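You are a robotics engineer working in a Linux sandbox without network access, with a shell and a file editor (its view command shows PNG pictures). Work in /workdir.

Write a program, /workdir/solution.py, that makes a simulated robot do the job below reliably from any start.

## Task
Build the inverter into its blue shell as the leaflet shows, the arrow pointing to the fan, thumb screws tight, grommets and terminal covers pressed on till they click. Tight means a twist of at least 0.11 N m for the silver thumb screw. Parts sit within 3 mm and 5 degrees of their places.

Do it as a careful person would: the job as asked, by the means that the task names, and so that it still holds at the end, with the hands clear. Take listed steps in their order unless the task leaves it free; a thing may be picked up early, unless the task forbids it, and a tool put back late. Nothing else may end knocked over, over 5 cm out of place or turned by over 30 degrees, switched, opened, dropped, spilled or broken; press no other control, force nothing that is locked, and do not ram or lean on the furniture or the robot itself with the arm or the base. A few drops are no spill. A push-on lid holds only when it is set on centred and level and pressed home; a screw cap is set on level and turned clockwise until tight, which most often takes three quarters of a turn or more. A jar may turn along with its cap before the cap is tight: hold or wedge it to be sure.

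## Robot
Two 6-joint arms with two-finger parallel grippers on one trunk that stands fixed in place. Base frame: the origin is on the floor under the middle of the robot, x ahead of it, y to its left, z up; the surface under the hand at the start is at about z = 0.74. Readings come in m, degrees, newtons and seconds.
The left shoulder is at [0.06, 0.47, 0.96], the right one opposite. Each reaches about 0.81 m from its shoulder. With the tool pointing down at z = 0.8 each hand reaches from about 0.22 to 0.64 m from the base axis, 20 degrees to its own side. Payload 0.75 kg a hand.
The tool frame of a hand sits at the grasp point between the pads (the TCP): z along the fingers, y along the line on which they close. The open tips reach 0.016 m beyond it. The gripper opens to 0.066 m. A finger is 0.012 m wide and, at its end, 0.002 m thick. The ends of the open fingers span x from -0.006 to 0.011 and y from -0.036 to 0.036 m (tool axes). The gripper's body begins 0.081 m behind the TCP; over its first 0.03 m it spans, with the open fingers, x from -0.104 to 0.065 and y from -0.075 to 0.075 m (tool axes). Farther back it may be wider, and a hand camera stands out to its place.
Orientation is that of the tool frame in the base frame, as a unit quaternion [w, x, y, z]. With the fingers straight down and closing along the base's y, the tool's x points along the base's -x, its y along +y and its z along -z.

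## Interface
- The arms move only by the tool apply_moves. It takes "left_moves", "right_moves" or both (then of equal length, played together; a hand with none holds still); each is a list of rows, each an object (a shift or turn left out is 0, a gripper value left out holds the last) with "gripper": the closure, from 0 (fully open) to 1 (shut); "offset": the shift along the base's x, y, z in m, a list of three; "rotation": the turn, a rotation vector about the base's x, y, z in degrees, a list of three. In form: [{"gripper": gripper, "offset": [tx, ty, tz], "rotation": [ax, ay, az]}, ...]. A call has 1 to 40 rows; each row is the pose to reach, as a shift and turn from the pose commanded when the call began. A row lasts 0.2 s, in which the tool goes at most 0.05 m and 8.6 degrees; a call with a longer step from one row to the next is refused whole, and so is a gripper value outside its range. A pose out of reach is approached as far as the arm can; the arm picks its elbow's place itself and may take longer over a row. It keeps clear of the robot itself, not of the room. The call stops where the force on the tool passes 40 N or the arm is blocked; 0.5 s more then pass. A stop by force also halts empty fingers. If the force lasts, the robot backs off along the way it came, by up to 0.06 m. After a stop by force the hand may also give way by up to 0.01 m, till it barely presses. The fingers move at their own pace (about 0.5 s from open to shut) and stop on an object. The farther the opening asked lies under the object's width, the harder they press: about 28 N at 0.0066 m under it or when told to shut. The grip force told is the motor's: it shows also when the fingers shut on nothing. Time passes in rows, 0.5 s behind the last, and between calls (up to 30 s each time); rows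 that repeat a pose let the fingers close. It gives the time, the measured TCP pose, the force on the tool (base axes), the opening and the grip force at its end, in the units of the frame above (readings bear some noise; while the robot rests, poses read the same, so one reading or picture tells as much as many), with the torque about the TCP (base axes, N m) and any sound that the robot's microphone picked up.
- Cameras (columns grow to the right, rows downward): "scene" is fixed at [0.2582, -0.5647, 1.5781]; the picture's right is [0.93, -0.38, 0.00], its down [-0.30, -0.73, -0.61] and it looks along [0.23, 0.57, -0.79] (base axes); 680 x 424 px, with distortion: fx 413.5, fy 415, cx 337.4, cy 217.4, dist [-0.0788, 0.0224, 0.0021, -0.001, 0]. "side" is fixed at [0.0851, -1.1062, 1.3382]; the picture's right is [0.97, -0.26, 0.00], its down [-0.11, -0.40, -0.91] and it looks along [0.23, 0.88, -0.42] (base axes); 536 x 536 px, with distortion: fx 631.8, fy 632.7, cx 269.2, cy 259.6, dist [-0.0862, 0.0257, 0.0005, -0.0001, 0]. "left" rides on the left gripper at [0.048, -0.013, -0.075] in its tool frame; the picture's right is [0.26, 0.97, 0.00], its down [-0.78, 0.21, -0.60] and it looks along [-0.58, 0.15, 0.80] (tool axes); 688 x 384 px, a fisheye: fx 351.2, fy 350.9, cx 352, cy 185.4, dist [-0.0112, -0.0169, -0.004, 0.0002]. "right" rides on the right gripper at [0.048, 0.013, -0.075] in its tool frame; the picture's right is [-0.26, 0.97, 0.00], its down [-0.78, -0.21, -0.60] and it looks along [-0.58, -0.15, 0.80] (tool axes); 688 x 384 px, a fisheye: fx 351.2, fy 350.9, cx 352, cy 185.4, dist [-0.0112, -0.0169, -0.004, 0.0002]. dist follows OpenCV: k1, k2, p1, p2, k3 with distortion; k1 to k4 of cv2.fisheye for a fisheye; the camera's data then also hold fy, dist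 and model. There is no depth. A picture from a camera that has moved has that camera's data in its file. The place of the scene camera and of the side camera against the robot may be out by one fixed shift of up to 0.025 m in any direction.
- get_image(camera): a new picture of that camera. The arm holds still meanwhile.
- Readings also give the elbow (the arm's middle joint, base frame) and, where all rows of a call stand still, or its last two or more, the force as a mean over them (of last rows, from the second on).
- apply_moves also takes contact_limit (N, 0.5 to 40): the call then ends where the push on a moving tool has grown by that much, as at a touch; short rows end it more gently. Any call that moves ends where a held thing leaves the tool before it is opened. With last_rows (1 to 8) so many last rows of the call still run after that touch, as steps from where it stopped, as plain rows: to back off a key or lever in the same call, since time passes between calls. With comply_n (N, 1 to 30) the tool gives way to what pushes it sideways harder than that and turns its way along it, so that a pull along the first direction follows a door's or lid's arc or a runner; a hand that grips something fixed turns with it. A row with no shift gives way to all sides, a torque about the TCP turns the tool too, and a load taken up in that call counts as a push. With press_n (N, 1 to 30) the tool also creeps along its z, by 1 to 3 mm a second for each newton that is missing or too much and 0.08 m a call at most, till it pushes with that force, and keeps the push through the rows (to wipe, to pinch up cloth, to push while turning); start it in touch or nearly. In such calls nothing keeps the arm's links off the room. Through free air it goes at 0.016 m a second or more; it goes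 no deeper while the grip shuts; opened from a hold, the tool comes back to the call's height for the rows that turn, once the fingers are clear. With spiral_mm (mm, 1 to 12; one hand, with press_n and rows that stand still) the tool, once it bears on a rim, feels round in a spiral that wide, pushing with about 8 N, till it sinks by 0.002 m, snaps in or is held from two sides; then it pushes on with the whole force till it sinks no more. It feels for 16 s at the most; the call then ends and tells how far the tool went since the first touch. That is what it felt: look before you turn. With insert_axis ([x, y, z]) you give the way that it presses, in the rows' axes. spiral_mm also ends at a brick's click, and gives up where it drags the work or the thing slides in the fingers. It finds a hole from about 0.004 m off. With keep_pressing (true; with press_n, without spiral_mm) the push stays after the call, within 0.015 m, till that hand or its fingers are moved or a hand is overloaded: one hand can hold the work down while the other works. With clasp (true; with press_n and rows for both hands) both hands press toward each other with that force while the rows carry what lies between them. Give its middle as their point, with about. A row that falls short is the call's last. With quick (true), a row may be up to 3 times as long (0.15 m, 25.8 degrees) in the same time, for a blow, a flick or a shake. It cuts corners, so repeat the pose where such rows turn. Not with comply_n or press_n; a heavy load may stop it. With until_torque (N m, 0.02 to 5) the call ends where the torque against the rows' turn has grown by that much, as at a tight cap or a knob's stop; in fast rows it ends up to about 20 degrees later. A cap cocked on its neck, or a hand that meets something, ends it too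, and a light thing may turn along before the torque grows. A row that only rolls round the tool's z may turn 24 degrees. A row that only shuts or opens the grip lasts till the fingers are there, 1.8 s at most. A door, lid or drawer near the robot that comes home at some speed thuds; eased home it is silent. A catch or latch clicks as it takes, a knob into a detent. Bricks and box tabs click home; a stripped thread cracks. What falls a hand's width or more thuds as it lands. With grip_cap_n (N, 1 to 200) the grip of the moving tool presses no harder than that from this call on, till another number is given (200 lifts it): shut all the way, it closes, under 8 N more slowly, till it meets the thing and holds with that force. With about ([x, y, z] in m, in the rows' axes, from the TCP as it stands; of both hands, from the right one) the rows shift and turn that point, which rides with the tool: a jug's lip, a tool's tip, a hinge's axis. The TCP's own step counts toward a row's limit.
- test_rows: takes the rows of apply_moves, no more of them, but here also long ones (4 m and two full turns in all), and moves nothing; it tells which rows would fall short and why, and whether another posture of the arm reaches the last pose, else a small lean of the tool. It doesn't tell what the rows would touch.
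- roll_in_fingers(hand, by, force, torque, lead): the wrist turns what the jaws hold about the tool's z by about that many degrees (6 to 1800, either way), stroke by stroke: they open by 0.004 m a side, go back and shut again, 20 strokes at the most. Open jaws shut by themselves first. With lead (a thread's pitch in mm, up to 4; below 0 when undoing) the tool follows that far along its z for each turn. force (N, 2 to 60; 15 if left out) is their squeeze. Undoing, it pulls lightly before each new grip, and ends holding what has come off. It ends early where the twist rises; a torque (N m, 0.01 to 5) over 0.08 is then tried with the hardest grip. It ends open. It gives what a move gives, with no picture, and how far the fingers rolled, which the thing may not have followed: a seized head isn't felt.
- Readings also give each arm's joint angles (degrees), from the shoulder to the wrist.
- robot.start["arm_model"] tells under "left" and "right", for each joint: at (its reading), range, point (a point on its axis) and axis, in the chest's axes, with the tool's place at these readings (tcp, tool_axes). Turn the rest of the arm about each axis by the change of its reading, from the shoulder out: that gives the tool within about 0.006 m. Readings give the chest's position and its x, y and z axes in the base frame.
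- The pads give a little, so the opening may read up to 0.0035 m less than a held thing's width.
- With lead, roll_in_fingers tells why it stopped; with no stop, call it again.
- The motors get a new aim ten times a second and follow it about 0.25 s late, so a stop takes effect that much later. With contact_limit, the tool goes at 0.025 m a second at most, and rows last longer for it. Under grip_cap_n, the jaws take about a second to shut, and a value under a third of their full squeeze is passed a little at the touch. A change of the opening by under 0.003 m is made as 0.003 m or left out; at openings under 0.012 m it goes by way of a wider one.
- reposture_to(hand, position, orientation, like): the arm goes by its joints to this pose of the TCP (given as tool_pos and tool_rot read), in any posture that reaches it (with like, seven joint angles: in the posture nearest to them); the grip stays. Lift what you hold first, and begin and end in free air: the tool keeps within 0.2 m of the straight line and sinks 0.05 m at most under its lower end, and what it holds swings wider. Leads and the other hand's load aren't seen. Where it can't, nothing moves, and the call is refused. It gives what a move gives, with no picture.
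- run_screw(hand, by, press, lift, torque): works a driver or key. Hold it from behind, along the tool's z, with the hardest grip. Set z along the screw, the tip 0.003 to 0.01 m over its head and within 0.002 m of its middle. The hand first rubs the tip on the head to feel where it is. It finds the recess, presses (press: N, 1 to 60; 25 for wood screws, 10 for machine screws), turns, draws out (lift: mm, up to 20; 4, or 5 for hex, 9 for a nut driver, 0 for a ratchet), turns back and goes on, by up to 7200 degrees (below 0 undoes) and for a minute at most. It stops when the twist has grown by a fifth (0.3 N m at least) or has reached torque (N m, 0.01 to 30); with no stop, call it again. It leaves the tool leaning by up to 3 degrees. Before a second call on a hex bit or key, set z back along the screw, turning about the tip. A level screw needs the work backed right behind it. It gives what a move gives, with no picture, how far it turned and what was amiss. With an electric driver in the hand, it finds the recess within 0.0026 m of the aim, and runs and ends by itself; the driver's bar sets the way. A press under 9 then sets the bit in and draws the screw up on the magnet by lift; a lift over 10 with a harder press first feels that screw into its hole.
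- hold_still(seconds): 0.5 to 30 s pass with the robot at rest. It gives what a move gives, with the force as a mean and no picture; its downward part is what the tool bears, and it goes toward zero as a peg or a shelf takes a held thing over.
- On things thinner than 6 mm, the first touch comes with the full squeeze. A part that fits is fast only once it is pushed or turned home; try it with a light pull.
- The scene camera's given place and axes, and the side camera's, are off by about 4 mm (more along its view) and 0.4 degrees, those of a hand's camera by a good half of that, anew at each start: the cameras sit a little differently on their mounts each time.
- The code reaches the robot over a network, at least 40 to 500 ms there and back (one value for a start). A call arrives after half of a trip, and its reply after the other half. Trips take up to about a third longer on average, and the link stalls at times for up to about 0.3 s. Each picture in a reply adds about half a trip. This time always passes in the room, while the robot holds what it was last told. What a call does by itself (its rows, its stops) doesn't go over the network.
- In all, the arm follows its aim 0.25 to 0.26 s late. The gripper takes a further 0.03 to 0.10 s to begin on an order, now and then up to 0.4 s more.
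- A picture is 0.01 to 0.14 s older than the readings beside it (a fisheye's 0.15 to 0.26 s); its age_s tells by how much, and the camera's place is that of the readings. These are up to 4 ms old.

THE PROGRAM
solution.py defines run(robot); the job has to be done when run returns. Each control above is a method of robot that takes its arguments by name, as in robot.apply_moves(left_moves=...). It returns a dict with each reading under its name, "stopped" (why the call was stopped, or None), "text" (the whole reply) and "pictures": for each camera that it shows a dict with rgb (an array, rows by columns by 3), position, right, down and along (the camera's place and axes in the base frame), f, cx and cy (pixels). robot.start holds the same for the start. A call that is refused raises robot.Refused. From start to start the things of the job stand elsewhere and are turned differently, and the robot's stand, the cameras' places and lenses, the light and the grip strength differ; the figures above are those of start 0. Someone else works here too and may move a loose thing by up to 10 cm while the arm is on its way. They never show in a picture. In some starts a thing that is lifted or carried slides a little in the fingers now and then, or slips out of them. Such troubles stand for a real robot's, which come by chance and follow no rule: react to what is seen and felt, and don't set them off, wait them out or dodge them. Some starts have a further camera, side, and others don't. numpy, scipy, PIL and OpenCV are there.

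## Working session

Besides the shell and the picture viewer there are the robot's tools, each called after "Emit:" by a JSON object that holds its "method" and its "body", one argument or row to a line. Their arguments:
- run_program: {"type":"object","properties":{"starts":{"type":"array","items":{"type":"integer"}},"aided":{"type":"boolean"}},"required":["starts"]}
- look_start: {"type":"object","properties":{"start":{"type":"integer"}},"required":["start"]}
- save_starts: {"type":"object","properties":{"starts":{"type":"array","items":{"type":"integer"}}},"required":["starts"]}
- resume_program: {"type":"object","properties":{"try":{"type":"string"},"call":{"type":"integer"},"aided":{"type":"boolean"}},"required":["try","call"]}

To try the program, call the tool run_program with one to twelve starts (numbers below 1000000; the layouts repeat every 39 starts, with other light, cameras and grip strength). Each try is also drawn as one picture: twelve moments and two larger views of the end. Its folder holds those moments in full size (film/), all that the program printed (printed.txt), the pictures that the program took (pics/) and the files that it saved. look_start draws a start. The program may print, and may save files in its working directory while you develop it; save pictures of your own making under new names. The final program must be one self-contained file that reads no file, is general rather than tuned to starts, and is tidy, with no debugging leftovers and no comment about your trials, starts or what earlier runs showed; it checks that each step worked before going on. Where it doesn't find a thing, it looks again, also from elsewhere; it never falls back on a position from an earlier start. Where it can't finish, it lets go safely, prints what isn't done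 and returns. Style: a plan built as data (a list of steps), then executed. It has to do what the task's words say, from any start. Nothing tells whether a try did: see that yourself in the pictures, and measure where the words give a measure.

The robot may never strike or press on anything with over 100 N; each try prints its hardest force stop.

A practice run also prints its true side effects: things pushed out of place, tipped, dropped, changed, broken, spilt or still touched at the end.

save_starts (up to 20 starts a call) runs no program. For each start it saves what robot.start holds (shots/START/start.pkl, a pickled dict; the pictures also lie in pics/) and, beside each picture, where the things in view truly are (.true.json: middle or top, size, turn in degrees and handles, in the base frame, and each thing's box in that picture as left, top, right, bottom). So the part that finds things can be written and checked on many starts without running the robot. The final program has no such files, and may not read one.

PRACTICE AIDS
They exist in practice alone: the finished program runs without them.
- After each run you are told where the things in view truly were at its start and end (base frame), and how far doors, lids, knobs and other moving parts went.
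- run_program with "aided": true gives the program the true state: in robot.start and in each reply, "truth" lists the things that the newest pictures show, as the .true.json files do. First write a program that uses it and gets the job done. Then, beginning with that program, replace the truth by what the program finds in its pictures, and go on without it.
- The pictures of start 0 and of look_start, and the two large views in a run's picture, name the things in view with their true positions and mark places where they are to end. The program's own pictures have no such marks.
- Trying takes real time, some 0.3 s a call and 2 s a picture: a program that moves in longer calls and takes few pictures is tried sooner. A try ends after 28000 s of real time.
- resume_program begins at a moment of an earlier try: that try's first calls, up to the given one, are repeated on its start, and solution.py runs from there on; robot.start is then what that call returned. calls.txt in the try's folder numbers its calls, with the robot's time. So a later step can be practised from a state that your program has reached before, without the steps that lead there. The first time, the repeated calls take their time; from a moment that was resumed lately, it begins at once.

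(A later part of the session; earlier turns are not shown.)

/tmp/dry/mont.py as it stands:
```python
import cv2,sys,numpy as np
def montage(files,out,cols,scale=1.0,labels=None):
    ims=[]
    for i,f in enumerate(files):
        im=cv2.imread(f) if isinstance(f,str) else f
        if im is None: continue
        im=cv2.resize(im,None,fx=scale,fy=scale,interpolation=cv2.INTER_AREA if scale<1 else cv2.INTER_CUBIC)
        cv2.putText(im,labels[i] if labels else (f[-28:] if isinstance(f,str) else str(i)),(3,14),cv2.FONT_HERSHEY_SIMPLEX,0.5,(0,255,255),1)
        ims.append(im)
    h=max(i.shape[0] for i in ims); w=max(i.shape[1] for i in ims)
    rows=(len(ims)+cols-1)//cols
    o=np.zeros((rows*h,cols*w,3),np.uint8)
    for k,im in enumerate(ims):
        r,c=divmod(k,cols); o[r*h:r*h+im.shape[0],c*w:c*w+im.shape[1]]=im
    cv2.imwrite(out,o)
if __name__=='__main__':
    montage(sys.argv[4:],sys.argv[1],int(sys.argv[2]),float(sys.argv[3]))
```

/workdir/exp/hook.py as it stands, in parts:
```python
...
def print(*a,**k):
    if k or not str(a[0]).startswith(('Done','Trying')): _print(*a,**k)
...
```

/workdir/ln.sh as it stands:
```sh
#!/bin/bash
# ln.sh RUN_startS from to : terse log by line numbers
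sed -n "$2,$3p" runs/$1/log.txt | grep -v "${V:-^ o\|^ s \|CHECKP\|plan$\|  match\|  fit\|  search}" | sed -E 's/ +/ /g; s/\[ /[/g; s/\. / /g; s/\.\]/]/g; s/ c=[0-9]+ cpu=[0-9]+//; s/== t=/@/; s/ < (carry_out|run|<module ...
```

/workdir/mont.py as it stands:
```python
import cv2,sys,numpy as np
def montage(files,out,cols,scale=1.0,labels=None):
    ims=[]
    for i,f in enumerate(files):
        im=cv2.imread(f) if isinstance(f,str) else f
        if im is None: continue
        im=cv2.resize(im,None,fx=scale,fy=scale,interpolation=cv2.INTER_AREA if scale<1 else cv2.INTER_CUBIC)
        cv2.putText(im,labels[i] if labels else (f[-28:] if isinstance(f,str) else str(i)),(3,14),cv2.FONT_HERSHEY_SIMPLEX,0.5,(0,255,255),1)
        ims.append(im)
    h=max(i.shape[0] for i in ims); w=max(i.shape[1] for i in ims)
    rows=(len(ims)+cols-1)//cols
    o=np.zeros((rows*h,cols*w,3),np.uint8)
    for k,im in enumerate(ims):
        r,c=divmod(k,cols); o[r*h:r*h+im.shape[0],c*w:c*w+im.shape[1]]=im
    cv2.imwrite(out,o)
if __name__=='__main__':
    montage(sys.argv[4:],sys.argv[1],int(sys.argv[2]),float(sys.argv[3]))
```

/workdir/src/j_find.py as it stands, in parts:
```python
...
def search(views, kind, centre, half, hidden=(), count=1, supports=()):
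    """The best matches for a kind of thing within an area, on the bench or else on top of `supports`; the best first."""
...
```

```bash
cd /workdir && echo "#37"; X="^ *-> \|inhand\|entered\|sunk\|shut\|inspect\|press\|seek" ./ln.sh 040_start37 290 760 | cut -c1-150 | head -60; echo "#3"; ./ln.sh 040_start3 740 900 | cut -c1-150 | head -70
```

```text
#37
@687 bring low to bench [520 100 740] q [34.5 48.4 71.8 -0.7 45.8 17.5]
 result low True [-3.3 -1.1 0.1 0 0 -0.2] true[514 103 769] y-15 t0
@703 take board[416 496 765] y-91 t0 left tilt 15 w 43.7 q [-6.6 29.5 105.5 -3.4 61.3 -8.7]
@720 bring board to seat [516.6 99.8 746.9] q [35.1 51.4 61.1 14.7 64.8 101.2]
 rub 2 from 5.9 [-0.2 2.1 3.6 0.3 0.1 -0.1] F [1.8 -0.4 6.1] gap 43.4
 rub 3.5 from 3.9 [0.9 1.9 3.7 0.2 -0.3 0 ] F [-1 0.1 7.6] gap 43.4
 rub 5 from 3.7 [0.7 1.2 3 0.1 0 0.2] F [5.3 -3.6 11.2] gap 43.4
 rub 6.5 from 4.2 [0.9 1.9 3.5 0.4 -0.3 0 ] F [-4.9 4.3 9.5] gap 43.4
 rub 2 from 5.6 [1 1.5 4 0.1 -0.3 -0.2] F [-4.2 4.6 6.3] gap 43.4
 rub 3.5 from 4.3 [1.3 1.3 3.9 0.1 -0.3 0 ] F [1.5 -0.5 9.8] gap 43.4
 rub 5 from 4.0 [1.2 1.4 3.4 0.2 -0.4 0 ] F [1.9 -0.7 11.1] gap 43.4
 rub 6.5 from 4.6 [0.7 1.5 3.2 0.2 -0.2 0 ] F [7.6 -4.3 12.2] gap 43.4
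 rub 2 from 5.7 [1.2 0.5 4.3 0.2 -0.4 -0.7] F [9.2 -6.1 7.6] gap 43.4
 rub 3.5 from 4.0 [0.7 0.5 3.7 0.2 -0.2 -0.3] F [-12.5 11.5 5.1] gap 43.4
 rub 5 from 3.6 [0.6 0.8 2.7 0.2 -0.3 -0.2] F [12.9 -10.3 12.1] gap 43.4
 rub 6.5 from 3.1 [0.6 1.5 2.1 0.2 -0.2 -0.1] F [-3.9 5.1 8.4] gap 43.4
 result board True [0.4 -0.1 1.4 -1.8 0.3 -0.2] TO[1 0.3 2.3] y0 t3
STEP circuit board 899
@899 take red[414 8 749] y0 t0 left tilt -20 w 18.8 q [53.5 47.8 75.6 -5.5 38 9 ]
@922 bring red to bench [425 -25 749.5] q [50.8 54.9 61.3 11.1 46.9 -33.7]
 result red True [2.7 0 0 0 0 0 ] true[562 -242 749] y117 t0
@940 take pad[641 438 742] y92 t5 left tilt -15 w 60 q [4 54.3 61.2 -3.7 55.9 4.9]
@958 bring pad to bench [450 275 741.5] q [32.9 33.2 106 -25 37.6 79.5]
 result pad True [0.9 2.5 -2.1 0.5 -1 0.1] 
@973 take pad[447 274 739] y120 t1 left tilt 0 w 20 q [27.1 36.4 97.8 -0.9 48.5 -35.2]
@988 bring pad to seat [503 133.6 797.1] q [36.5 50.8 57.1 0.6 72.4 18.8]
 rub 2 from 1.3 [1.4 -0.1 0.4 0 -0.3 -0.1] F [5.2 -3 10.6] gap 18.8
 result pad True [1.4 -1.2 0.1 0.2 -0.1 0.2] TO[2.3 1.2 1.8] y0 t177
STEP thermal pad 1011
@1011 take fan[572 -52 771] y179 t2 right tilt -40 w 16.6 q [47 56.3 60.3 -42 41.1 74.8]
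@1042 bring fan to seat [407.2 127 743.6] q [55.9 60.3 50.6 22.6 34 -35.1]
 result fan True [1.3 0.3 0.5 0.8 0 -0.1] TO[0.5 -1.2 1.1] y0 t90
STEP fan end 1078
@1078 take red[428 -25 749] y15 t0 right tilt -20 w 18.8 q [44.7 53.1 64.8 22 53.5 -72.7]
@1106 bring red to bench [325 25 749.5] q [69.2 54.4 62.2 -22.3 62.2 93.8]
 result red True [-1.9 -0.6 0 0 0 0 ] true[562 -242 749] y117 t0
@1123 take scr1[351 -12 747] y-146 t90 right tilt -90 w 14.8 q [58.7 53.1 62.8 0.9 63.6 -66.7]
@1145 bring scr1 to bench [435 -120 747.4] q [43.7 47.1 75.3 0.4 57.3 -76.9]
 sought scr1[443 -123 747] y-149 t90 true[442 -119 747] y28 t90
@1177 slide to [0.5 0.1] -105 9
@1177 take low[515 99 770] y-15 t0 left tilt 0 w 3 q [45.3 57.2 52.5 -1 71.5 28.1]
 slid low[468 78 770] y-107 t0 true[465 80 769] y-107 t0
 TROUBLE ('there is no way to bring the outlet end',) @ fetch
@1229 slide to [0.5 0.1] -90 3
@1229 take low[468 78 770] y-107 t0 left tilt 0 w 3 q [43.9 46.2 74.5 -1.1 60.7 -65.5]
 slid low[463 71 770] y-97 t0 true[461 74 769] y-97 t0
@1264 slide to [0.5 0.1] -90 2
@1264 take low[463 71 770] y-97 t0 left tilt 0 w 3 q [45.8 46.6 73.8 -1.2 60.9 -53.6]
 slid low[465 74 770] y-98 t0 true[462 77 769] y-98 t0
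@1291 slide to [0.5 0.1] -90 2
@1291 take low[465 74 770] y-98 t0 left tilt 0 w 3 q [45.4 46.4 74 -1.1 60.7 -54.6]
 slid low[465 74 770] y-98 t0 true[463 77 769] y-98 t0
@1319 slide to [0.5 0.1] -90 2
@1319 take low[465 74 770] y-98 t0 left tilt 0 w 3 q [45.3 46.5 74 -1 60.8 -54.9]
 slid low[465 74 770] y-98 t0 true[463 77 769] y-98 t0
@1346 slide to [0.5 0.1] -90 2
@1346 take low[465 74 770] y-98 t0 left tilt 0 w 3 q [45.3 46.5 74 -1 60.9 -55 ]
 slid low[465 74 770] y-98 t0 true[463 77 769] y-98 t0
@1374 slide to [0.5 0.1] -90 2
@1374 take low[465 74 770] y-98 t0 left tilt 0 w 3 q [45.3 46.6 74 -1 60.8 -55 ]
#3
 sunk True [0.8 1.2 0.3 0.6 0 0.1] F [1.4 -3.3 -0.8] gap 18.6
 result pad True [1.5 1.6 -0.1 -0.1 0.1 0.1] TO[-1.5 -0.5 1.8] y-1 t0
STEP thermal pad 1830
@1830 take fan[523 -194 771] y-179 t3 right tilt 10 w 16.6 q [25.4 55.3 53.4 9.4 80.9 22.6]
 shut 15.2 [-0.1 0.1 0.3 0.2 0.1 0.3] fan[523 -194 771] y-179 t3 true[520 -199 771] y180 t88
 inhand 15.2 [0 0.3 -0.3 1.5 -0.3 -0.4]
@1851 bring fan to seat [428.9 -33.6 743.9] q [52.4 52.3 59.2 -7.3 65.4 -128.1]
 entered 0.0266 [-1.8 -1.1 24.5 -1.2 0.4 -0.2] F [-2.4 -2.2 -3.1] gap 15.2
 sunk True [-0.1 -0.1 0.4 0 0.1 -0.2] F [5.5 5.3 -1.7] gap 15.2
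 result fan True [-0.2 0.6 0.1 0.2 0 -0.5] TO[0 0.1 1.1] y0 t88
STEP fan end 1897
@1897 slide to [0.5 0 ] 105 7
@1897 take low[422 78 770] y94 t0 left tilt -22 w 3 q [44.4 34.3 102.3 28 29.7 -67.6]
 shut 2.7 [0.4 -0.3 0.6 0.1 0.1 -0.4] low[422 78 770] y94 t0 true[422 76 769] y93 t0
 slid low[453 -35 770] y107 t0 true[447 -23 769] y107 t0
@1939 take out[524 -267 771] y1 t6 right tilt 20 w 24.1 q [21.2 61.8 42 4.6 98.1 21.3]
 shut 23.9 [0.6 -0.3 0.8 0.1 0.1 0 ] out[524 -267 771] y1 t6 true[520 -270 770] y0 t87
 inhand 23.6 [2.9 -0.6 -0.6 -0.5 -4.5 -0.7]
@1965 bring out to seat [419.7 71.9 743.1] q [60.3 59.8 47.2 -17.9 58.5 -129.4]
 entered 0.0266 [-6.5 -6.8 60.1 -1.7 -0.1 0.7] F [-10.3 -17 -1.9] gap 23.6
 rub 2 from 56.6 [1.2 0.3 53.2 0.2 -0.2 0.5] F [-4.1 -7.8 4 ] gap 23.6
 rub 3.5 from 54.3 [1.1 1.2 43 0.6 -0.4 0.5] F [-4.4 -7.4 4.6] gap 23.6
 rub 5 from 43.3 [5.7 0.6 32.3 0.7 -1.2 0.4] F [-13.4 -19.5 4.7] gap 23.6
 TROUBLE ("a place is out of the right arm's reach",) @ reach < rub < rub < sink < work_in < insert < set_in
@2008 put back out [-5 -0.9 -0.4 -1.4 11.1 -0.4]
@2008 bring out to bench [524.5 -276.4 744 ] q [22.5 50 63.2 1.7 78.1 21.6]
 entered 0.013 [0.8 -0.1 13.7 -0.1 0 0 ] F [3.8 2.3 3.8] gap 23.6
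 rub 2 from 5.6 [-0.1 1 4.8 0 -0.2 -0.2] F [1.1 0.5 8.1] gap 23.6
 rub 3.5 from 4.4 [0.1 1 3.5 0.1 -0.2 -0.2] F [0 0.7 11 ] gap 23.6
 rub 5 from 3.3 [-0.5 0.7 2.4 0 -0.1 -0.3] F [-1.7 -0.1 12.5] gap 23.6
 sunk True [-0.5 0.8 2.2 0.1 0 -0.3] F [-5.5 -2.4 4.1] gap 23.6
 result out True [0.5 0.2 0.4 0.2 -0.1 -0.2] true[520 -270 770] y0 t87
@2067 slide to [0.5 0 ] 105 2
@2067 take low[450 -18 770] y107 t0 left tilt -22 w 3 q [53.1 46.7 76.9 11.1 35.6 -30.8]
 shut 2.7 [0 -0.1 -0.1 -0.3 0.1 -0.4] low[450 -18 770] y107 t0 true[449 -21 769] y106 t0
 slid low[451 -36 770] y108 t0 true[450 -39 769] y107 t0
@2099 take out[525 -267 771] y0 t6 right tilt 20 w 24.1 q [21.1 61.7 42.1 4.7 97.9 21.3]
 shut 23.9 [0.1 -0.2 0.1 -0.3 0.3 -0.2] out[525 -267 771] y0 t6 true[520 -270 770] y0 t87
 inhand 23.6 [-0.5 -0.7 -0.1 -0.7 0.7 0.1]
@2125 bring out to seat [416.6 71.2 743 ] q [59.4 63.2 39.1 -12.6 66.3 -133.6]
 entered 0.0266 [3.8 -0.7 16.5 0.7 -0.5 0.1] F [7.1 16.9 0.8] gap 23.6
 rub 2 from 13.4 [-1.9 -1.7 13.2 -0.1 0.7 0.1] F [8.6 14.3 15.3] gap 23.6
 rub 3.5 from 12.0 [0.3 -1.5 11.2 0.3 0.4 0.3] F [-3.3 -0.7 18.6] gap 23.6
 rub 5 from 11.2 [0.1 -1.5 10.7 -0.2 0.3 0.1] F [5 11.7 19.1] gap 23.6
 rub 6.5 from 10.9 [0.3 -0.4 10.6 0.1 0.2 -0.1] F [-10.6 -16.2 17.6] gap 23.6
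 sunk False [-0.3 -1.9 10.5 -0.2 0.1 -0.3] F [-11.8 -16.3 3.1] gap 23.6
 entered 0.0266 [-5.3 -3.3 38.8 -0.1 0.4 0.2] F [3.2 4.2 1.1] gap 23.6
 rub 2 from 32.3 [5.2 4.4 18 1 -0.7 0.3] F [4.9 8.9 0.4] gap 23.6
 rub 3.5 from 17.7 [2.1 5.7 10.4 1.2 -0.4 0.6] F [5.9 8.2 8.2] gap 23.6
 rub 5 from 10.5 [1 -0.6 10 -0.1 0.1 0.1] F [-5.7 -8.1 6.3] gap 23.6
 rub 6.5 from 10.1 [3.1 1.4 9.8 0.3 -0.1 0.1] F [-8.3 -14.3 8.5] gap 23.6
 sunk False [0.2 -1.7 12.3 -0.3 0.3 0.1] F [4 7.4 0.3] gap 23.6
 entered 0.0266 [-0.2 -1.6 26.7 -1.7 0.3 0.1] F [-5.3 -8 -1.7] gap 23.6
 rub 2 from 28.0 [2.1 2.1 12.4 0.6 -0.7 0.2] F [3.5 7.1 0.1] gap 23.6
 rub 3.5 from 11.1 [0 -2.7 10.9 -0.2 0.4 0.3] F [-3 -4.2 10.3] gap 23.6
 rub 5 from 11.0 [0 -3.1 10.8 -0.2 0.6 0.4] F [-4.7 -8.2 9.6] gap 23.6
 rub 6.5 from 10.7 [1.4 -0.6 8.6 0.2 0.1 0.2] F [-3.9 -3.4 15.3] gap 23.6
 sunk False [-2.5 -3.5 9 -0.7 0.3 0.1] F [3.5 9.6 1.8] gap 23.6
 TROUBLE ('the outlet end does not go in',) @ work_in < insert < set_in
@2312 put back out [0.6 0.2 -1.4 -0.3 -0.3 -0.5]
@2312 bring out to bench [524.9 -276.1 744.4] q [21 61.3 42.6 4.9 97.9 20.5]
 entered 0.013 [-2.5 -0.3 8.6 -0.7 1.2 0.1] F [1.6 1.1 -2.6] gap 23.6
 rub 2 from 7.9 [-1.4 -2 5.2 -0.2 0.3 0.2] F [4.2 0.2 7.7] gap 23.6
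 rub 3.5 from 7.5 [-3.3 -4.4 0.9 -0.8 0.8 0.2] F [-18.1 -7.5 4.1] gap 23.6
 sunk True [-1 -3.5 0.7 -0.6 -1.3 1.7] F [-18.1 -7.5 4.1] gap 23.6
 result out False [0 0 0 0 0 0] true[517 -218 755] y-61 t0
@2369 seek out
@2372 inspect outlet end [527.9 -242 770.5] 0.0
```

```bash
cd /workdir && cat dev.py | head -40; cat lay.py | head -30; sed -n 783,800p runs/040_start3/log.txt | cut -c1-200; grep -n "CHECKP" runs/040_start37/log.txt | sed -n 20,32p | tr '\n' ' '
```

```text
import os; os.environ["OMP_NUM_THREADS"]=os.environ["OPENBLAS_NUM_THREADS"]="1"
import pickle,glob,json,os,sys,time
for _f in sorted(glob.glob('/workdir/src/*.py')): exec(compile(open(_f).read(),_f,'exec'))
from mont import montage
np.set_printoptions(linewidth=200,precision=2,suppress=True)
def load(run,name='log'): return pickle.load(open(glob.glob(f'/workdir/runs/{run}*/{name}.pkl')[0],'rb'))
def overlay(view,items,scale=2,crop=None,gamma=0.75):
    im=(255*(view.rgb[:,:,::-1]/255.)**gamma).astype(np.uint8)
    im=cv2.resize(im,None,fx=scale,fy=scale,interpolation=cv2.INTER_CUBIC)
    cols=[(0,0,255),(0,255,0),(255,0,255),(0,255,255),(255,255,0)]
    for k,(shape,T) in enumerate(items):
        Tc=inv(view.T)@T
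        idx=shape.outline(inv(Tc)[:3,3]); P=apply(Tc,shape.samples[idx,:3]); uv=view.pixels(P[P[:,2]>.01])
        for u,v in (uv+.5)*scale-.5:
            if -5<u<1e4 and -5<v<1e4: cv2.circle(im,(int(round(u)),int(round(v))),0 if scale<2.5 else 1,cols[k%5],-1)
    if crop is not None:
        x0,y0,x1,y1=[int(c*scale) for c in crop]; im=im[y0:y1,x0:x1]
    return np.ascontiguousarray(im)
def crop_at(v,p,half=50,scale=3,items=()):
    u,w=np.clip(v.project(np.array(p)).astype(int),half,v.size-half)
    return overlay(v,items,scale,(u-half,w-half,u+half,w+half))
def rect(v,F,o,ax,ay,x,y,res=5,gamma=.6,step=10):
    xs=np.arange(x[0],x[1],1/res); ys=np.arange(y[1],y[0],-1/res); P=np.array(o)+xs[None,:,None]*np.array(ax)+ys[:,None,None]*np.array(ay)
    uv=v.project(apply(F,P*MM)).astype(np.float32); im=cv2.remap(v.rgb[:,:,::-1].copy(),uv[...,0],uv[...,1],cv2.INTER_CUBIC); im=(255*(im/255.)**gamma).astype(np.uint8)
    for a in range(-400,400,step):
        for b in range(-400,400,step):
            if x[0]<a<x[1] and y[0]<b<y[1]: cv2.circle(im,(int((a-x[0])*res),int((y[1]-b)*res)),1,(0,255,255),-1)
        if x[0]<a<x[1]: cv2.putText(im,str(a),(int((a-x[0])*res)-10,im.shape[0]-4),0,.35,(0,255,0),1)
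        if y[0]<a<y[1]: cv2.putText(im,str(a),(1,int((y[1]-a)*res)+4),0,.35,(0,255,0),1)
    return im
def tune(make,params,obs,fixed=(),rounds=(4,3,2,2),prior=1.0,verbose=True):
    """obs: list of dict(view,T,spread[,guess,extra]); joint fit of the dims and each pose (Schur)"""
    P=dict(params); names=[k for k in P if k not in fixed]; P0=dict(P)
    for o in obs: o.setdefault('guess',o['T'].copy())
    for reach in rounds:
        H=np.eye(len(names))/prior**2/25; b=np.array([P0[k]-P[k] for k in names])/prior**2/25; cov=[]
        sh=make(**P); S=sh.samples; D=[]
        for k in names:
            s2=make(**{**P,k:P[k]+0.01}); d=np.zeros((len(S),3))
            for si,(a,c) in enumerate(zip(sh.solids,s2.solids)):
from dev import *
from tab import truth
exec(open('exp/aid.py').read().split('KINDS=')[0])
KIND={'lower':LOWER,'upper':UPPER,'fan':FAN,'outlet':OUTLET,'board':BOARD,'liner':LINER,'pad':PAD,'grommet':GROMMET,'screw':SCREW,'cover':BLACK_COVER}
def layout(s):
    out=[]
    for t in truth(s):
        k=[k for k in KIND if k in t['name']][0]; out.append((KIND[k],true_pose(t)))
    dx,dy=[T for k,T in out if k is LINER][0][:2,3]-(.475,.295)
    out+=[(STRIP,flat(.31+dx,.02+dy,90)),(RACK,flat(.52+dx,-.2385+dy)),(STAND,flat(.51+dx,.295+dy,-90))]
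    return out,(dx,dy)
def draw(items,title='',sc=400):
    im=np.full((int(.72*sc),int(1.2*sc),3),235,np.uint8)
    px=lambda P:np.c_[(0.6-P[:,1])*sc,(0.85-P[:,0])*sc].round().astype(np.int32)
    col={'blue':(200,80,0),'green':(0,130,0),'pale':(150,220,200),'pink':(200,150,255),'black':(0,0,0),'silver':(128,128,128),'wood':(60,130,190),'red':(0,0,255),'yellow':(0,220,255)}
    for y in (.47,-.47):
        for r in (.585,.70): cv2.circle(im,tuple(map(int,px(np.array([[.06,y]]))[0])),int(r*sc),(190,190,190),1)
    for sh,T in sorted(items,key=lambda i:i[0].paints[0]!='wood'):
        for so in sh.solids:
            if so.paint in col and (so is sh.solids[0] or so.paint in('yellow','blue','red')): cv2.fillConvexPoly(im,cv2.convexHull(px(apply(T,so.corners))),col[so.paint])
            elif len(sh.solids)<=3 and so.paint=='any': cv2.polylines(im,[cv2.convexHull(px(apply(T,so.corners)))],True,(0,0,0))
    cv2.putText(im,title,(4,14),0,.45,(0,0,200),1); cv2.rectangle(im,(0,0),(im.shape[1]-1,im.shape[0]-1),(0,0,0)); return im
if __name__=='__main__':
    ims=[]
    for s in range(39):
        L,d=layout(s); ims.append(draw([(k.shape,T) for k,T in L],f'{s} {d[0]:.2f},{d[1]:.2f} n={len(L)}',300))
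    ims+=[ims[0]*0]
    cv2.imwrite('v/lay.png',np.vstack([np.hstack(ims[i:i+5]) for i in range(0,40,5)]))
 o294 r out:0.57/0.4 up:0.86/0.8 blk:0.74/0.3 | low:0.00(47) rack:0.30(66) fan:0.00(59)
 s n=3 left=0.55 [ 0.5  0.4  0.4  0.2 -0.  -0.2]
  shut 23.9 [ 0.6 -0.3  0.8  0.1  0.1  0. ] out[ 524. -267.  771.] y1 t6 true[ 520. -270.  770.] y0.0 t87
 o295 r out:0.49/0.7 up:0.63/0.6 rack:0.62/0.5 blk:0.88/0.5 | low:0.00(61) fan:0.05(94)
  inhand 23.6 [ 2.9 -0.6 -0.6 -0.5 -4.5 -0.7]
== t=1965 c=931 cpu=288 bring out to seat [419.7  71.9 743.1] q [  60.3   59.8   47.2  -17.9   58.5 -129.4]
 o296 r out:0.53/0.1 strip:0.67/0.0 stand:0.83/0.2 | low:0.16(180) board:0.14(398) fan:0.02(44) pad:0.00(96)
 o297 r out:0.56/0.6 strip:0.73/0.2 stand:0.83/0.4 | low:0.19(406) board:0.15(345) fan:0.00(34) pad:0.00(74) gro0:0.00(23) gro1:0.00(44)
 s n=0 left=22.90 [-6.7 -6.4 30.  -1.5  0.   0.8]
 o298 r out:0.57/0.0 strip:0.71/0.1 stand:0.83/0.0 | low:0.18(405) board:0.15(346) fan:0.00(32) pad:0.00(74) gro0:0.00(23) gro1:0.00(44)
 s n=0 left=22.88 [-6.6 -6.4 30.  -1.5  0.   0.8]
  entered 0.0266 [-6.5 -6.8 60.1 -1.7 -0.1  0.7] F [-10.3 -17.   -1.9] gap 23.6
  rub 2 from 56.6 [ 1.2  0.3 53.2  0.2 -0.2  0.5] F [-4.1 -7.8  4. ] gap 23.6
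 o299 r out:0.58/1.1 strip:0.65/0.4 stand:0.84/1.0 | low:0.32(317) board:0.17(344) fan:0.00(34) pad:0.00(72) gro1:0.00(26)
  rub 3.5 from 54.3 [ 1.1  1.2 43.   0.6 -0.4  0.5] F [-4.4 -7.4  4.6] gap 23.6
  rub 5 from 43.3 [ 5.7  0.6 32.3  0.7 -1.2  0.4] F [-13.4 -19.5   4.7] gap 23.6
 o300 r out:0.34/1.5 strip:0.66/0.6 stand:0.92/0.7 | low:0.08(194) board:0.13(313) fan:0.00(17) pad:0.00(83) gro1:0.00(59)
   TROUBLE ("a place is out of the right arm's reach",) @ reach < rub < rub < sink < work_in < insert < set_in < carry_out
689:CHECKPOINT 955 1693.0 692:CHECKPOINT 958 1702.1 705:CHECKPOINT 983 1746.9 728:CHECKPOINT 998 1813.3 749:CHECKPOINT 1021 1881.1 761:CHECKPOINT 1042 1929.1 783:CHECKPOINT 1080 1986.3 797:CHECKPOINT 1091 2015.9 819:CHECKPOINT 1125 2073.4 849:CHECKPOINT 1181 2177.9 931:CHECKPOINT 1325 2401.7 972:CHECKPOINT 1382 2513.6 974:CHECKPOINT 1382 2513.6 
```

```bash
cd /workdir && sed -n 826,874p runs/040_start3/log.txt | grep "^ o\|^ s" | cut -c1-130 | head -24; echo; V="CHECKP" ./ln.sh 040_start29 896 940 | cut -c1-130
```

```text
 o310 l low:0.79/1.2 strip:0.63/0.1 board:0.26/1.2 fan:0.54/3.4 gro2:0.60/0.8 | pad:0.00(27) gro3:0.09(95)
 o311 l low:0.80/0.6 strip:0.63/0.4 board:0.29/0.5 rack:0.69/0.7 | fan:0.20(138) pad:0.05(126) gro3:0.10(58)
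 o312 r out:0.69/0.4 low:0.81/0.4 up:0.49/0.4 rack:0.49/0.3 fan:0.45/0.4 blk:0.77/0.2 | gro0:0.33(45)
 o313 r out:0.59/0.5 low:0.77/1.2 up:0.89/0.6 rack:0.47/0.7 blk:0.81/0.6 | fan:0.26(54)
 s n=3 left=0.28 [ 0.1  0.1  0.  -0.4  0.3 -0.4]
 o314 r out:0.45/0.4 low:0.91/0.7 up:0.86/0.8 rack:0.61/0.4 fan:0.36/0.5 blk:0.87/0.2 | 
 o315 r out:0.42/0.1 low:0.80/0.7 strip:0.65/0.5 board:0.39/0.7 stand:0.84/0.6 | fan:0.05(37) pad:0.02(112)
 o316 r low:0.60/0.3 strip:0.72/0.3 board:0.37/0.3 stand:0.90/0.2 gro1:0.76/0.5 | out:0.06(187) pad:0.00(74)
 s n=3 left=0.94 [-0.4 -1.2  2.7  0.1  0.5 -0.4]
 o317 r low:0.62/0.3 strip:0.68/0.2 board:0.35/0.3 stand:0.97/0.2 gro1:0.61/0.3 | out:0.04(187) pad:0.00(49)
 s n=3 left=0.43 [-0.3 -0.4  2.   0.1  0.2 -0.2]
 o318 r out:0.36/1.3 low:0.79/2.4 strip:0.67/0.3 board:0.32/2.4 stand:1.00/0.9 scr2:0.62/0.4 gro1:0.77/2.6 | pad:0.00(37)
 o319 r out:0.32/0.2 low:0.87/0.4 strip:0.68/0.4 board:0.31/0.4 stand:1.00/0.4 scr2:0.53/0.4 | pad:0.00(34)
 o320 r out:0.34/0.1 low:0.68/0.5 strip:0.69/0.5 board:0.34/0.5 stand:0.97/0.2 gro1:0.70/0.7 | pad:0.00(44)
 s n=10 left=7.82 [ 1.5  1.8 -6.9  1.6 -1.2 -0. ]
 o321 r out:0.36/0.0 low:0.66/0.3 strip:0.73/0.1 board:0.44/0.3 stand:0.99/0.4 gro1:0.69/0.4 | pad:0.00(43)
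 s n=10 left=6.22 [-4.  -3.6  8.8 -0.   0.4  0.1]
 o322 r out:0.33/0.1 low:0.71/0.6 strip:0.67/0.3 board:0.34/0.6 stand:0.95/0.5 scr2:0.73/0.5 gro1:0.78/0.6 | pad:0.00(37)
 o323 r out:0.37/1.2 low:0.73/0.7 strip:0.60/0.5 board:0.30/0.7 stand:1.00/1.0 scr2:0.61/0.6 | pad:0.00(34)
 o324 r out:0.37/0.3 low:0.64/0.2 strip:0.64/0.2 board:0.36/0.2 stand:0.93/0.2 gro1:0.82/0.2 | pad:0.00(74)
 s n=3 left=1.22 [-0.9 -0.7  2.4 -0.1  0.5  0.1]
 o325 r out:0.35/0.1 low:0.72/0.3 strip:0.63/0.2 board:0.41/0.3 stand:0.90/0.4 gro1:0.70/0.3 | pad:0.00(44)
 s n=9 left=1.61 [-0.6 -2.1  4.4 -1.8  0.5  0.1]
 o326 r out:0.37/0.0 low:0.75/0.6 strip:0.62/0.6 board:0.30/0.6 stand:0.99/0.5 scr2:0.59/0.7 | pad:0.00(35)

 o337 r out:0.46/0.3 low:0.79/1.5 up:1.00/0.7 red:0.97/0.8 scr2:0.66/0.3 | board:0.00(20) rack:0.31(77)
 s n=1 left=0.39 [-0.2 0.3 0.3 0.3 0.2 -0.3]
 shut 23.8 [-0.4 0 0.1 0.3 0.2 -0.3] out[575 -163 770] y1 t3 true[570 -170 770] y0 t87
 o338 r out:0.40/0.7 low:0.62/0.5 up:0.97/0.5 red:0.96/0.5 scr2:0.74/0.4 | board:0.11(145) rack:0.39(70)
 inhand 23.8 [1.6 -0.4 0.7 -0.5 -2.1 -0.2]
@2997 bring out to seat [473.9 -13.5 743.4] q [49.1 66.4 30.6 -4 80.3 -126.5]
 o339 r out:0.54/0.5 low:0.72/2.9 strip:0.98/2.4 up:0.96/1.2 board:0.51/2.9 fan:0.55/3.8 scr2:0.66/0.9 gro1:0.78/3.0 gro3:0.56/3.3
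 o340 r out:0.45/3.5 low:0.68/1.9 strip:0.85/1.9 up:0.98/1.4 board:0.33/1.9 fan:0.38/2.1 scr2:0.74/1.3 gro2:0.70/1.9 | gro1:0.14(9
 s n=0 left=9.25 [1.8 -2.2 13.6 0.2 3.7 -1.9]
 o341 r out:0.45/0.0 low:0.73/0.2 strip:0.85/0.2 up:0.98/0.2 board:0.38/0.2 fan:0.45/0.2 scr2:0.81/0.2 gro0:0.58/0.3 gro2:0.70/0.3
 s n=0 left=9.03 [1.7 -2.2 13.3 0.2 3.7 -2 ]
 entered 0.0266 [3.8 -4.4 35 -0.1 3.7 -2 ] F [7.3 7.2 1.6] gap 23.4
 rub 2 from 37.5 [7.4 -7.5 29.9 -0.4 -0.5 -0.6] F [5.6 0.8 3.8] gap 23.4
 o342 r out:0.38/4.4 low:0.66/1.6 strip:0.86/1.7 up:0.72/0.9 board:0.51/1.5 fan:0.41/2.1 scr2:0.69/0.9 gro1:0.69/1.8 gro2:0.84/1.3
 rub 3.5 from 25.1 [4 -11.1 12.3 -1.7 -0.1 0.5] F [12.3 12 9.1] gap 23.8
 rub 5 from 12.3 [6.7 -7.5 11.6 -0.6 -0.9 -0.3] F [11.5 9.3 16.9] gap 23.8
 o343 r out:0.41/1.3 low:0.70/2.7 strip:0.90/0.3 up:0.77/0.9 board:0.49/2.7 fan:0.31/0.2 scr2:0.48/0.9 gro1:0.64/1.8 gro2:0.69/4.7
 rub 6.5 from 10.8 [5.1 -8.4 9.3 -1 -0.5 0 ] F [2.7 -1.3 16.1] gap 23.4
 sunk False [5.9 -6.9 8.9 -0.5 -0.4 -0.5] F [2.8 -2 3.6] gap 23.4
 o344 r out:0.34/0.3 low:0.77/2.7 strip:0.63/0.4 up:0.99/0.4 board:0.53/2.7 fan:0.46/1.6 scr2:0.56/0.4 gro1:0.73/1.1 | 
 s n=3 left=1.12 [0.2 -0.4 1.7 0 0.1 0.1]
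 o345 r out:0.30/0.1 low:0.77/0.5 strip:0.63/0.5 up:0.99/0.2 board:0.51/0.5 fan:0.52/0.8 scr2:0.63/0.3 gro1:0.67/0.7 | 
 s n=6 left=0.84 [0.2 0.3 1.5 0.7 -0.1 0.1]
 entered 0.0266 [2.1 -0.4 25.8 0.7 -0.2 0 ] F [8.7 8.9 0.5] gap 23.4
 rub 2 from 25.9 [6.6 -3.3 22.2 0.1 -0.6 -0.4] F [-2.8 -8.1 3.2] gap 23.4
 o346 r out:0.31/0.1 low:0.57/0.2 strip:0.73/0.2 up:0.97/0.2 board:0.55/0.2 fan:0.48/0.3 scr2:0.50/0.2 gro1:0.68/0.3 gro2:0.74/0.2
 rub 3.5 from 22.1 [3.1 -7.8 10.8 -1.2 0.1 0.3] F [-1.9 -4.1 3.6] gap 23.4
 rub 5 from 9.4 [4.2 -3.5 8.4 -0.6 -0.5 0.6] F [6.4 6.2 15.7] gap 23.4
 o347 r low:0.58/5.1 strip:0.70/0.2 up:0.97/0.3 board:0.53/5.1 gro1:0.65/4.6 gro2:0.56/4.6 | out:0.26(290) fan:0.19(62) scr2:0.35(
 rub 6.5 from 8.6 [6.8 -6.8 8.1 -1 -0.7 0.4] F [-4.5 -10.2 14 ] gap 23.4
 sunk False [7.6 -6.2 7.7 -0.7 -0.8 0.3] F [-0.5 -5.9 2.9] gap 23.8
 o348 r out:0.38/0.8 low:0.76/2.6 strip:0.49/0.6 up:0.96/0.4 board:0.54/2.6 fan:0.55/3.0 gro1:0.68/2.5 | scr2:0.30(86) gro0:0.00(2
 s n=3 left=0.92 [0.9 1.4 3.5 -0.3 0.2 0 ]
 o349 r low:0.60/0.6 strip:0.68/0.8 up:1.00/0.4 board:0.59/0.6 fan:0.45/0.8 scr2:0.47/0.3 gro1:0.72/0.7 gro2:0.61/0.5 | out:0.18(1
 s n=8 left=1.72 [0.6 0.8 0.4 0.1 0.1 0.3]
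 entered 0.0266 [0.5 1 25.3 0 0.2 0.4] F [4.9 6.4 -1.3] gap 23.4
 rub 2 from 21.7 [5 -3.3 19.4 0.1 -0.4 -0.6] F [-2.7 -7.9 3.5] gap 23.4
 o350 r low:0.59/0.4 strip:0.95/0.5 up:0.99/0.6 board:0.50/0.4 fan:0.60/0.6 scr2:0.55/0.6 gro1:0.67/0.5 gro2:0.62/0.4 | out:0.12(1
 rub 3.5 from 20.4 [5 -5.2 13.2 -0.3 -0.2 -0.4] F [8.1 5.5 5.8] gap 23.4
 rub 5 from 14.2 [3.2 -3.3 9.5 -0.3 -0.4 0.4] F [12.3 13.6 9.6] gap 23.4
 o351 r low:0.56/2.5 strip:0.96/0.6 up:0.97/0.4 board:0.55/2.5 fan:0.43/1.8 scr2:0.59/0.2 gro1:0.76/3.1 gro2:0.68/4.7 | out:0.07(1
 rub 6.5 from 9.7 [5.4 -2 9.6 -0.1 -0.5 -0.3] F [-3.4 -10.3 8.1] gap 23.4
 sunk False [5.5 -0.7 9.3 0.3 -0.7 -0.4] F [3.1 3.2 1.4] gap 23.4
 TROUBLE ('the outlet end does not go in',) @ work_in < insert < set_in
@3173 put back out [-3.5 0.3 -1.4 -0.5 8 -1.9]
```

```bash
cd /workdir && cat > st.py <<'EOF'
import re,glob,sys,collections
R=collections.defaultdict(list)
for f in sorted(glob.glob('runs/0[34]*/log.txt')):
    if int(f[5:8])<int(sys.argv[1]): continue
    cur=None
    for l in open(f):
        if l.startswith('== t=') or l.startswith('STEP'):
            m=re.search(r'bring (\D+)\d? to seat .* q \[(.*)\]',l)
            cur=None
            if m: cur=dict(q=[float(x) for x in m[2].split()],rub=0,bad=0,run=f[5:8]+'/'+f.split('start')[1].split('/')[0]); R[m[1]].append(cur)
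        elif cur:
            if l.startswith('  rub'): cur['rub']+=1
            if 'TROUBLE' in l and 'tighten' not in l: cur['bad']+=1
for k,v in R.items():
    print(k,' '.join(f"{c['q'][1]:.0f}/{c['q'][2]:.0f}:{c['rub']}{'X'*min(c['bad'],1)}" for c in sorted(v,key=lambda c:c['q'][2]) if c['q'][2]<72))
EOF
python st.py 35
```

```text
gro 62/44:1 61/45:1 60/48:0 58/52:0 56/55:1 56/56:2 56/57:1 55/57:1 55/58:1 55/58:1 55/58:1 55/58:1 55/59:0 54/59:1 54/60:1 54/60:1 54/60:1 54/62:0 52/62:0 52/64:0 48/70:1 48/72:1
liner 64/39:1 63/42:1 61/45:1 58/51:1 58/53:1 57/54:1 57/54:1 52/63:1 52/65:1 50/67:1 48/71:1
board 63/42:1 62/45:0 54/56:2 52/57:1 53/58:1 54/58:0 53/58:3 52/59:1 51/60:0 51/61:12 50/61:3 48/65:12 47/66:4 47/67:2 47/68:0
pad 51/57:0 51/57:1 51/58:0 49/61:0 47/64:0 47/65:0 46/66:0 45/68:0X 44/70:0 44/70:1 44/71:0
fan 64/41:1 65/41:1 62/47:0 60/51:0 54/55:0 55/55:0 56/56:2 52/58:1 55/58:0 52/59:0 54/59:0 50/63:1
out 66/31:12X 63/39:12X 60/45:1 60/45:2 59/47:0 60/47:3X 59/48:1 58/49:0 57/50:1 56/50:0 57/52:1 54/54:1 54/56:2 53/57:2 53/58:1 52/59:0
up 66/31:1X 65/32:0X 56/51:0 53/53:0 55/54:1 51/54:2 54/55:1 52/55:1 51/55:0 49/58:0 49/58:1 52/58:2 48/60:0 48/61:2 48/61:1 49/64:2X 45/67:2
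scr 58/55:0 57/56:0X 49/57:0 56/58:0 58/60:1 55/60:0 57/62:1 57/63:0 57/63:0 46/63:0 56/64:0 56/64:0 46/65:1 47/65:0 52/65:1 55/66:1 52/66:0 44/67:2 54/67:0 51/68:1 51/68:0 54/69:0 54/69:0 53/70:0 43/70:2 50/70:1 42/70:0 42/71:0 53/71:0 52/72:0 51/72:0
red 57/60:0 63/61:0X 48/68:0 52/68:0 56/69:0X 51/70:0 50/71:0
blk 65/44:0 57/58:0 56/62:0X 54/63:0 54/65:0 45/70:0X 45/72:0X
```

```bash
cd /workdir && for d in runs/040_start*; do echo "# $d"; grep -A9 "slide to" $d/log.txt | grep -E "slide to|slid |take low" | sed -E 's/== t=([0-9]+).*slide to/@\1/; s/== t.*take low(\[[^]]*\] y[-0-9]+) t0 (.).* tilt ([-0-9]+) w ([0-9.]+) q \[ *[-0-9.]+ +([0-9]+)[.0-9]* +([0-9]+).*/\1 \2\3 w\4 \5,\6/; s/slid low/->/; s/ t0//g; s/\.0 / /g; s/\. +/ /g; s/ 7[67].\.\]/]/g; s/\[ +/[/g; s/\[0\.[0-9]? *-?0\.?[0-9]? *\]//' | tr '\n' ' ' | tr -s ' ' | sed 's/ @/\n@/g' | head -7; echo; done | grep . | cut -c1-120
```

```text
# runs/040_start12
@1307 105 3 [374 -0] y90 r0 w3 52,61 
# runs/040_start14
@1288 105 3 [421 -13] y80 r22 w3 48,74 ->[434 -53] y93 true[436 -42] y94.0
@1339 105 2 [434 -53] y93 r0 w3 55,55 ->[427 -58] y103 true[430 -52] y104.0 
# runs/040_start21
@1433 -90 9 [441 65] y-16 l0 w3 55,55
@3645 0 7 [387 106] y-84 l0 w41.6 36,81
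@3703 15 3 [417 59] y-0 l0 w41.6 47,61 ->[429 99] y14 true[430 96] y13.0
@3738 15 4 [428 99] y14 l0 w41.6 42,71 ->[483 114] y14 true[485 111] y14.0
@3775 15 2 [483 114] y14 l0 w41.6 48,59 ->[484 115] y14 true[486 111] y14.0
@3804 15 2 [484 115] y14 l0 w41.6 48,59 ->[485 115] y14 true[486 111] y14.0
@3831 15 2 [485 115] y14 l0 w41.6 48,59 ->[485 115] y14 true[486 111] y14.0
# runs/040_start25
@910 -90 11 [510 121] y-0 l0 w3 56,54
@2058 30 10 [457 45] y-93 l0 w41.6 49,57 
# runs/040_start29
@1136 -15 3 [505 127] y-0 l0 w3 54,58 ->[508 107] y-8 true[507 101] y-9.0
@1177 -15 2 [508 107] y-8 l22 w3 48,74 ->[518 106] y-13 true[517 100] y-14.0
@1223 -15 2 [518 106] y-13 l22 w3 47,74 ->[519 104] y-13 true[518 97] y-14.0
@1258 -15 2 [519 104] y-13 l22 w3 48,73 ->[519 104] y-13 true[518 97] y-14.0
@1289 -15 2 [519 104] y-13 l22 w3 48,74 ->[519 103] y-13 true[518 97] y-14.0
@1320 -15 2 [519 103] y-13 l22 w3 48,73 ->[519 103] y-13 true[518 97] y-14.0
@1350 -15 2 [519 103] y-13 l22 w3 48,73 ->[519 104] y-13 true[518 97] y-14.0
# runs/040_start3
@1897 105 7 [422 78] y94 l-22 w3 34,102
@2067 105 2 [450 -18] y107 l-22 w3 46,76 ->[451 -36] y108 true[450 -39] y107.0 
# runs/040_start33
@2344 15 7 [389 29] y-56 l0 w41.6 49,57
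@2801 0 3 [431 122] y15 l0 w41.6 39,76 ->[423 64] y1 true[426 64] y1.0
@2842 0 3 [423 64] y1 l0 w41.6 40,74 ->[412 4] y2 true[415 3] y2.0
@2878 -15 3 [412 4] y2 r0 w41.6 51,54 ->[412 -19] y-12 true[416 -19] y-11.0
@2916 -15 2 [412 -19] y-12 r0 w41.6 49,58 ->[412 -18] y-12 true[416 -19] y-12.0
@2934 -15 2 [412 -18] y-12 r0 w41.6 49,58 ->[412 -18] y-12 true[416 -19] y-11.0
@2955 -15 2 [412 -18] y-12 r0 w41.6 49,58 ->[411 -19] y-11 true[416 -19] y-11.0
# runs/040_start37
@1177 -105 9 [515 99] y-15 l0 w3 57,52
@1229 -90 3 [468 78] y-107 l0 w3 46,74 ->[463 71] y-97 true[461 74] y-97.0
@1264 -90 2 [463 71] y-97 l0 w3 46,73 ->[465 74] y-98 true[462 77] y-98.0
@1291 -90 2 [465 74] y-98 l0 w3 46,74 ->[465 74] y-98 true[463 77] y-98.0
@1319 -90 2 [465 74] y-98 l0 w3 46,74 ->[465 74] y-98 true[463 77] y-98.0
@1346 -90 2 [465 74] y-98 l0 w3 46,74 ->[465 74] y-98 true[463 77] y-98.0
@1374 -90 2 [465 74] y-98 l0 w3 46,74 ->[465 74] y-98 true[463 77] y-98.0
# runs/040_start7
@1065 105 4 [370 4] y92 l0 w3 45,76 ->[391 -31] y104 true[397 -31] y103.0 
```

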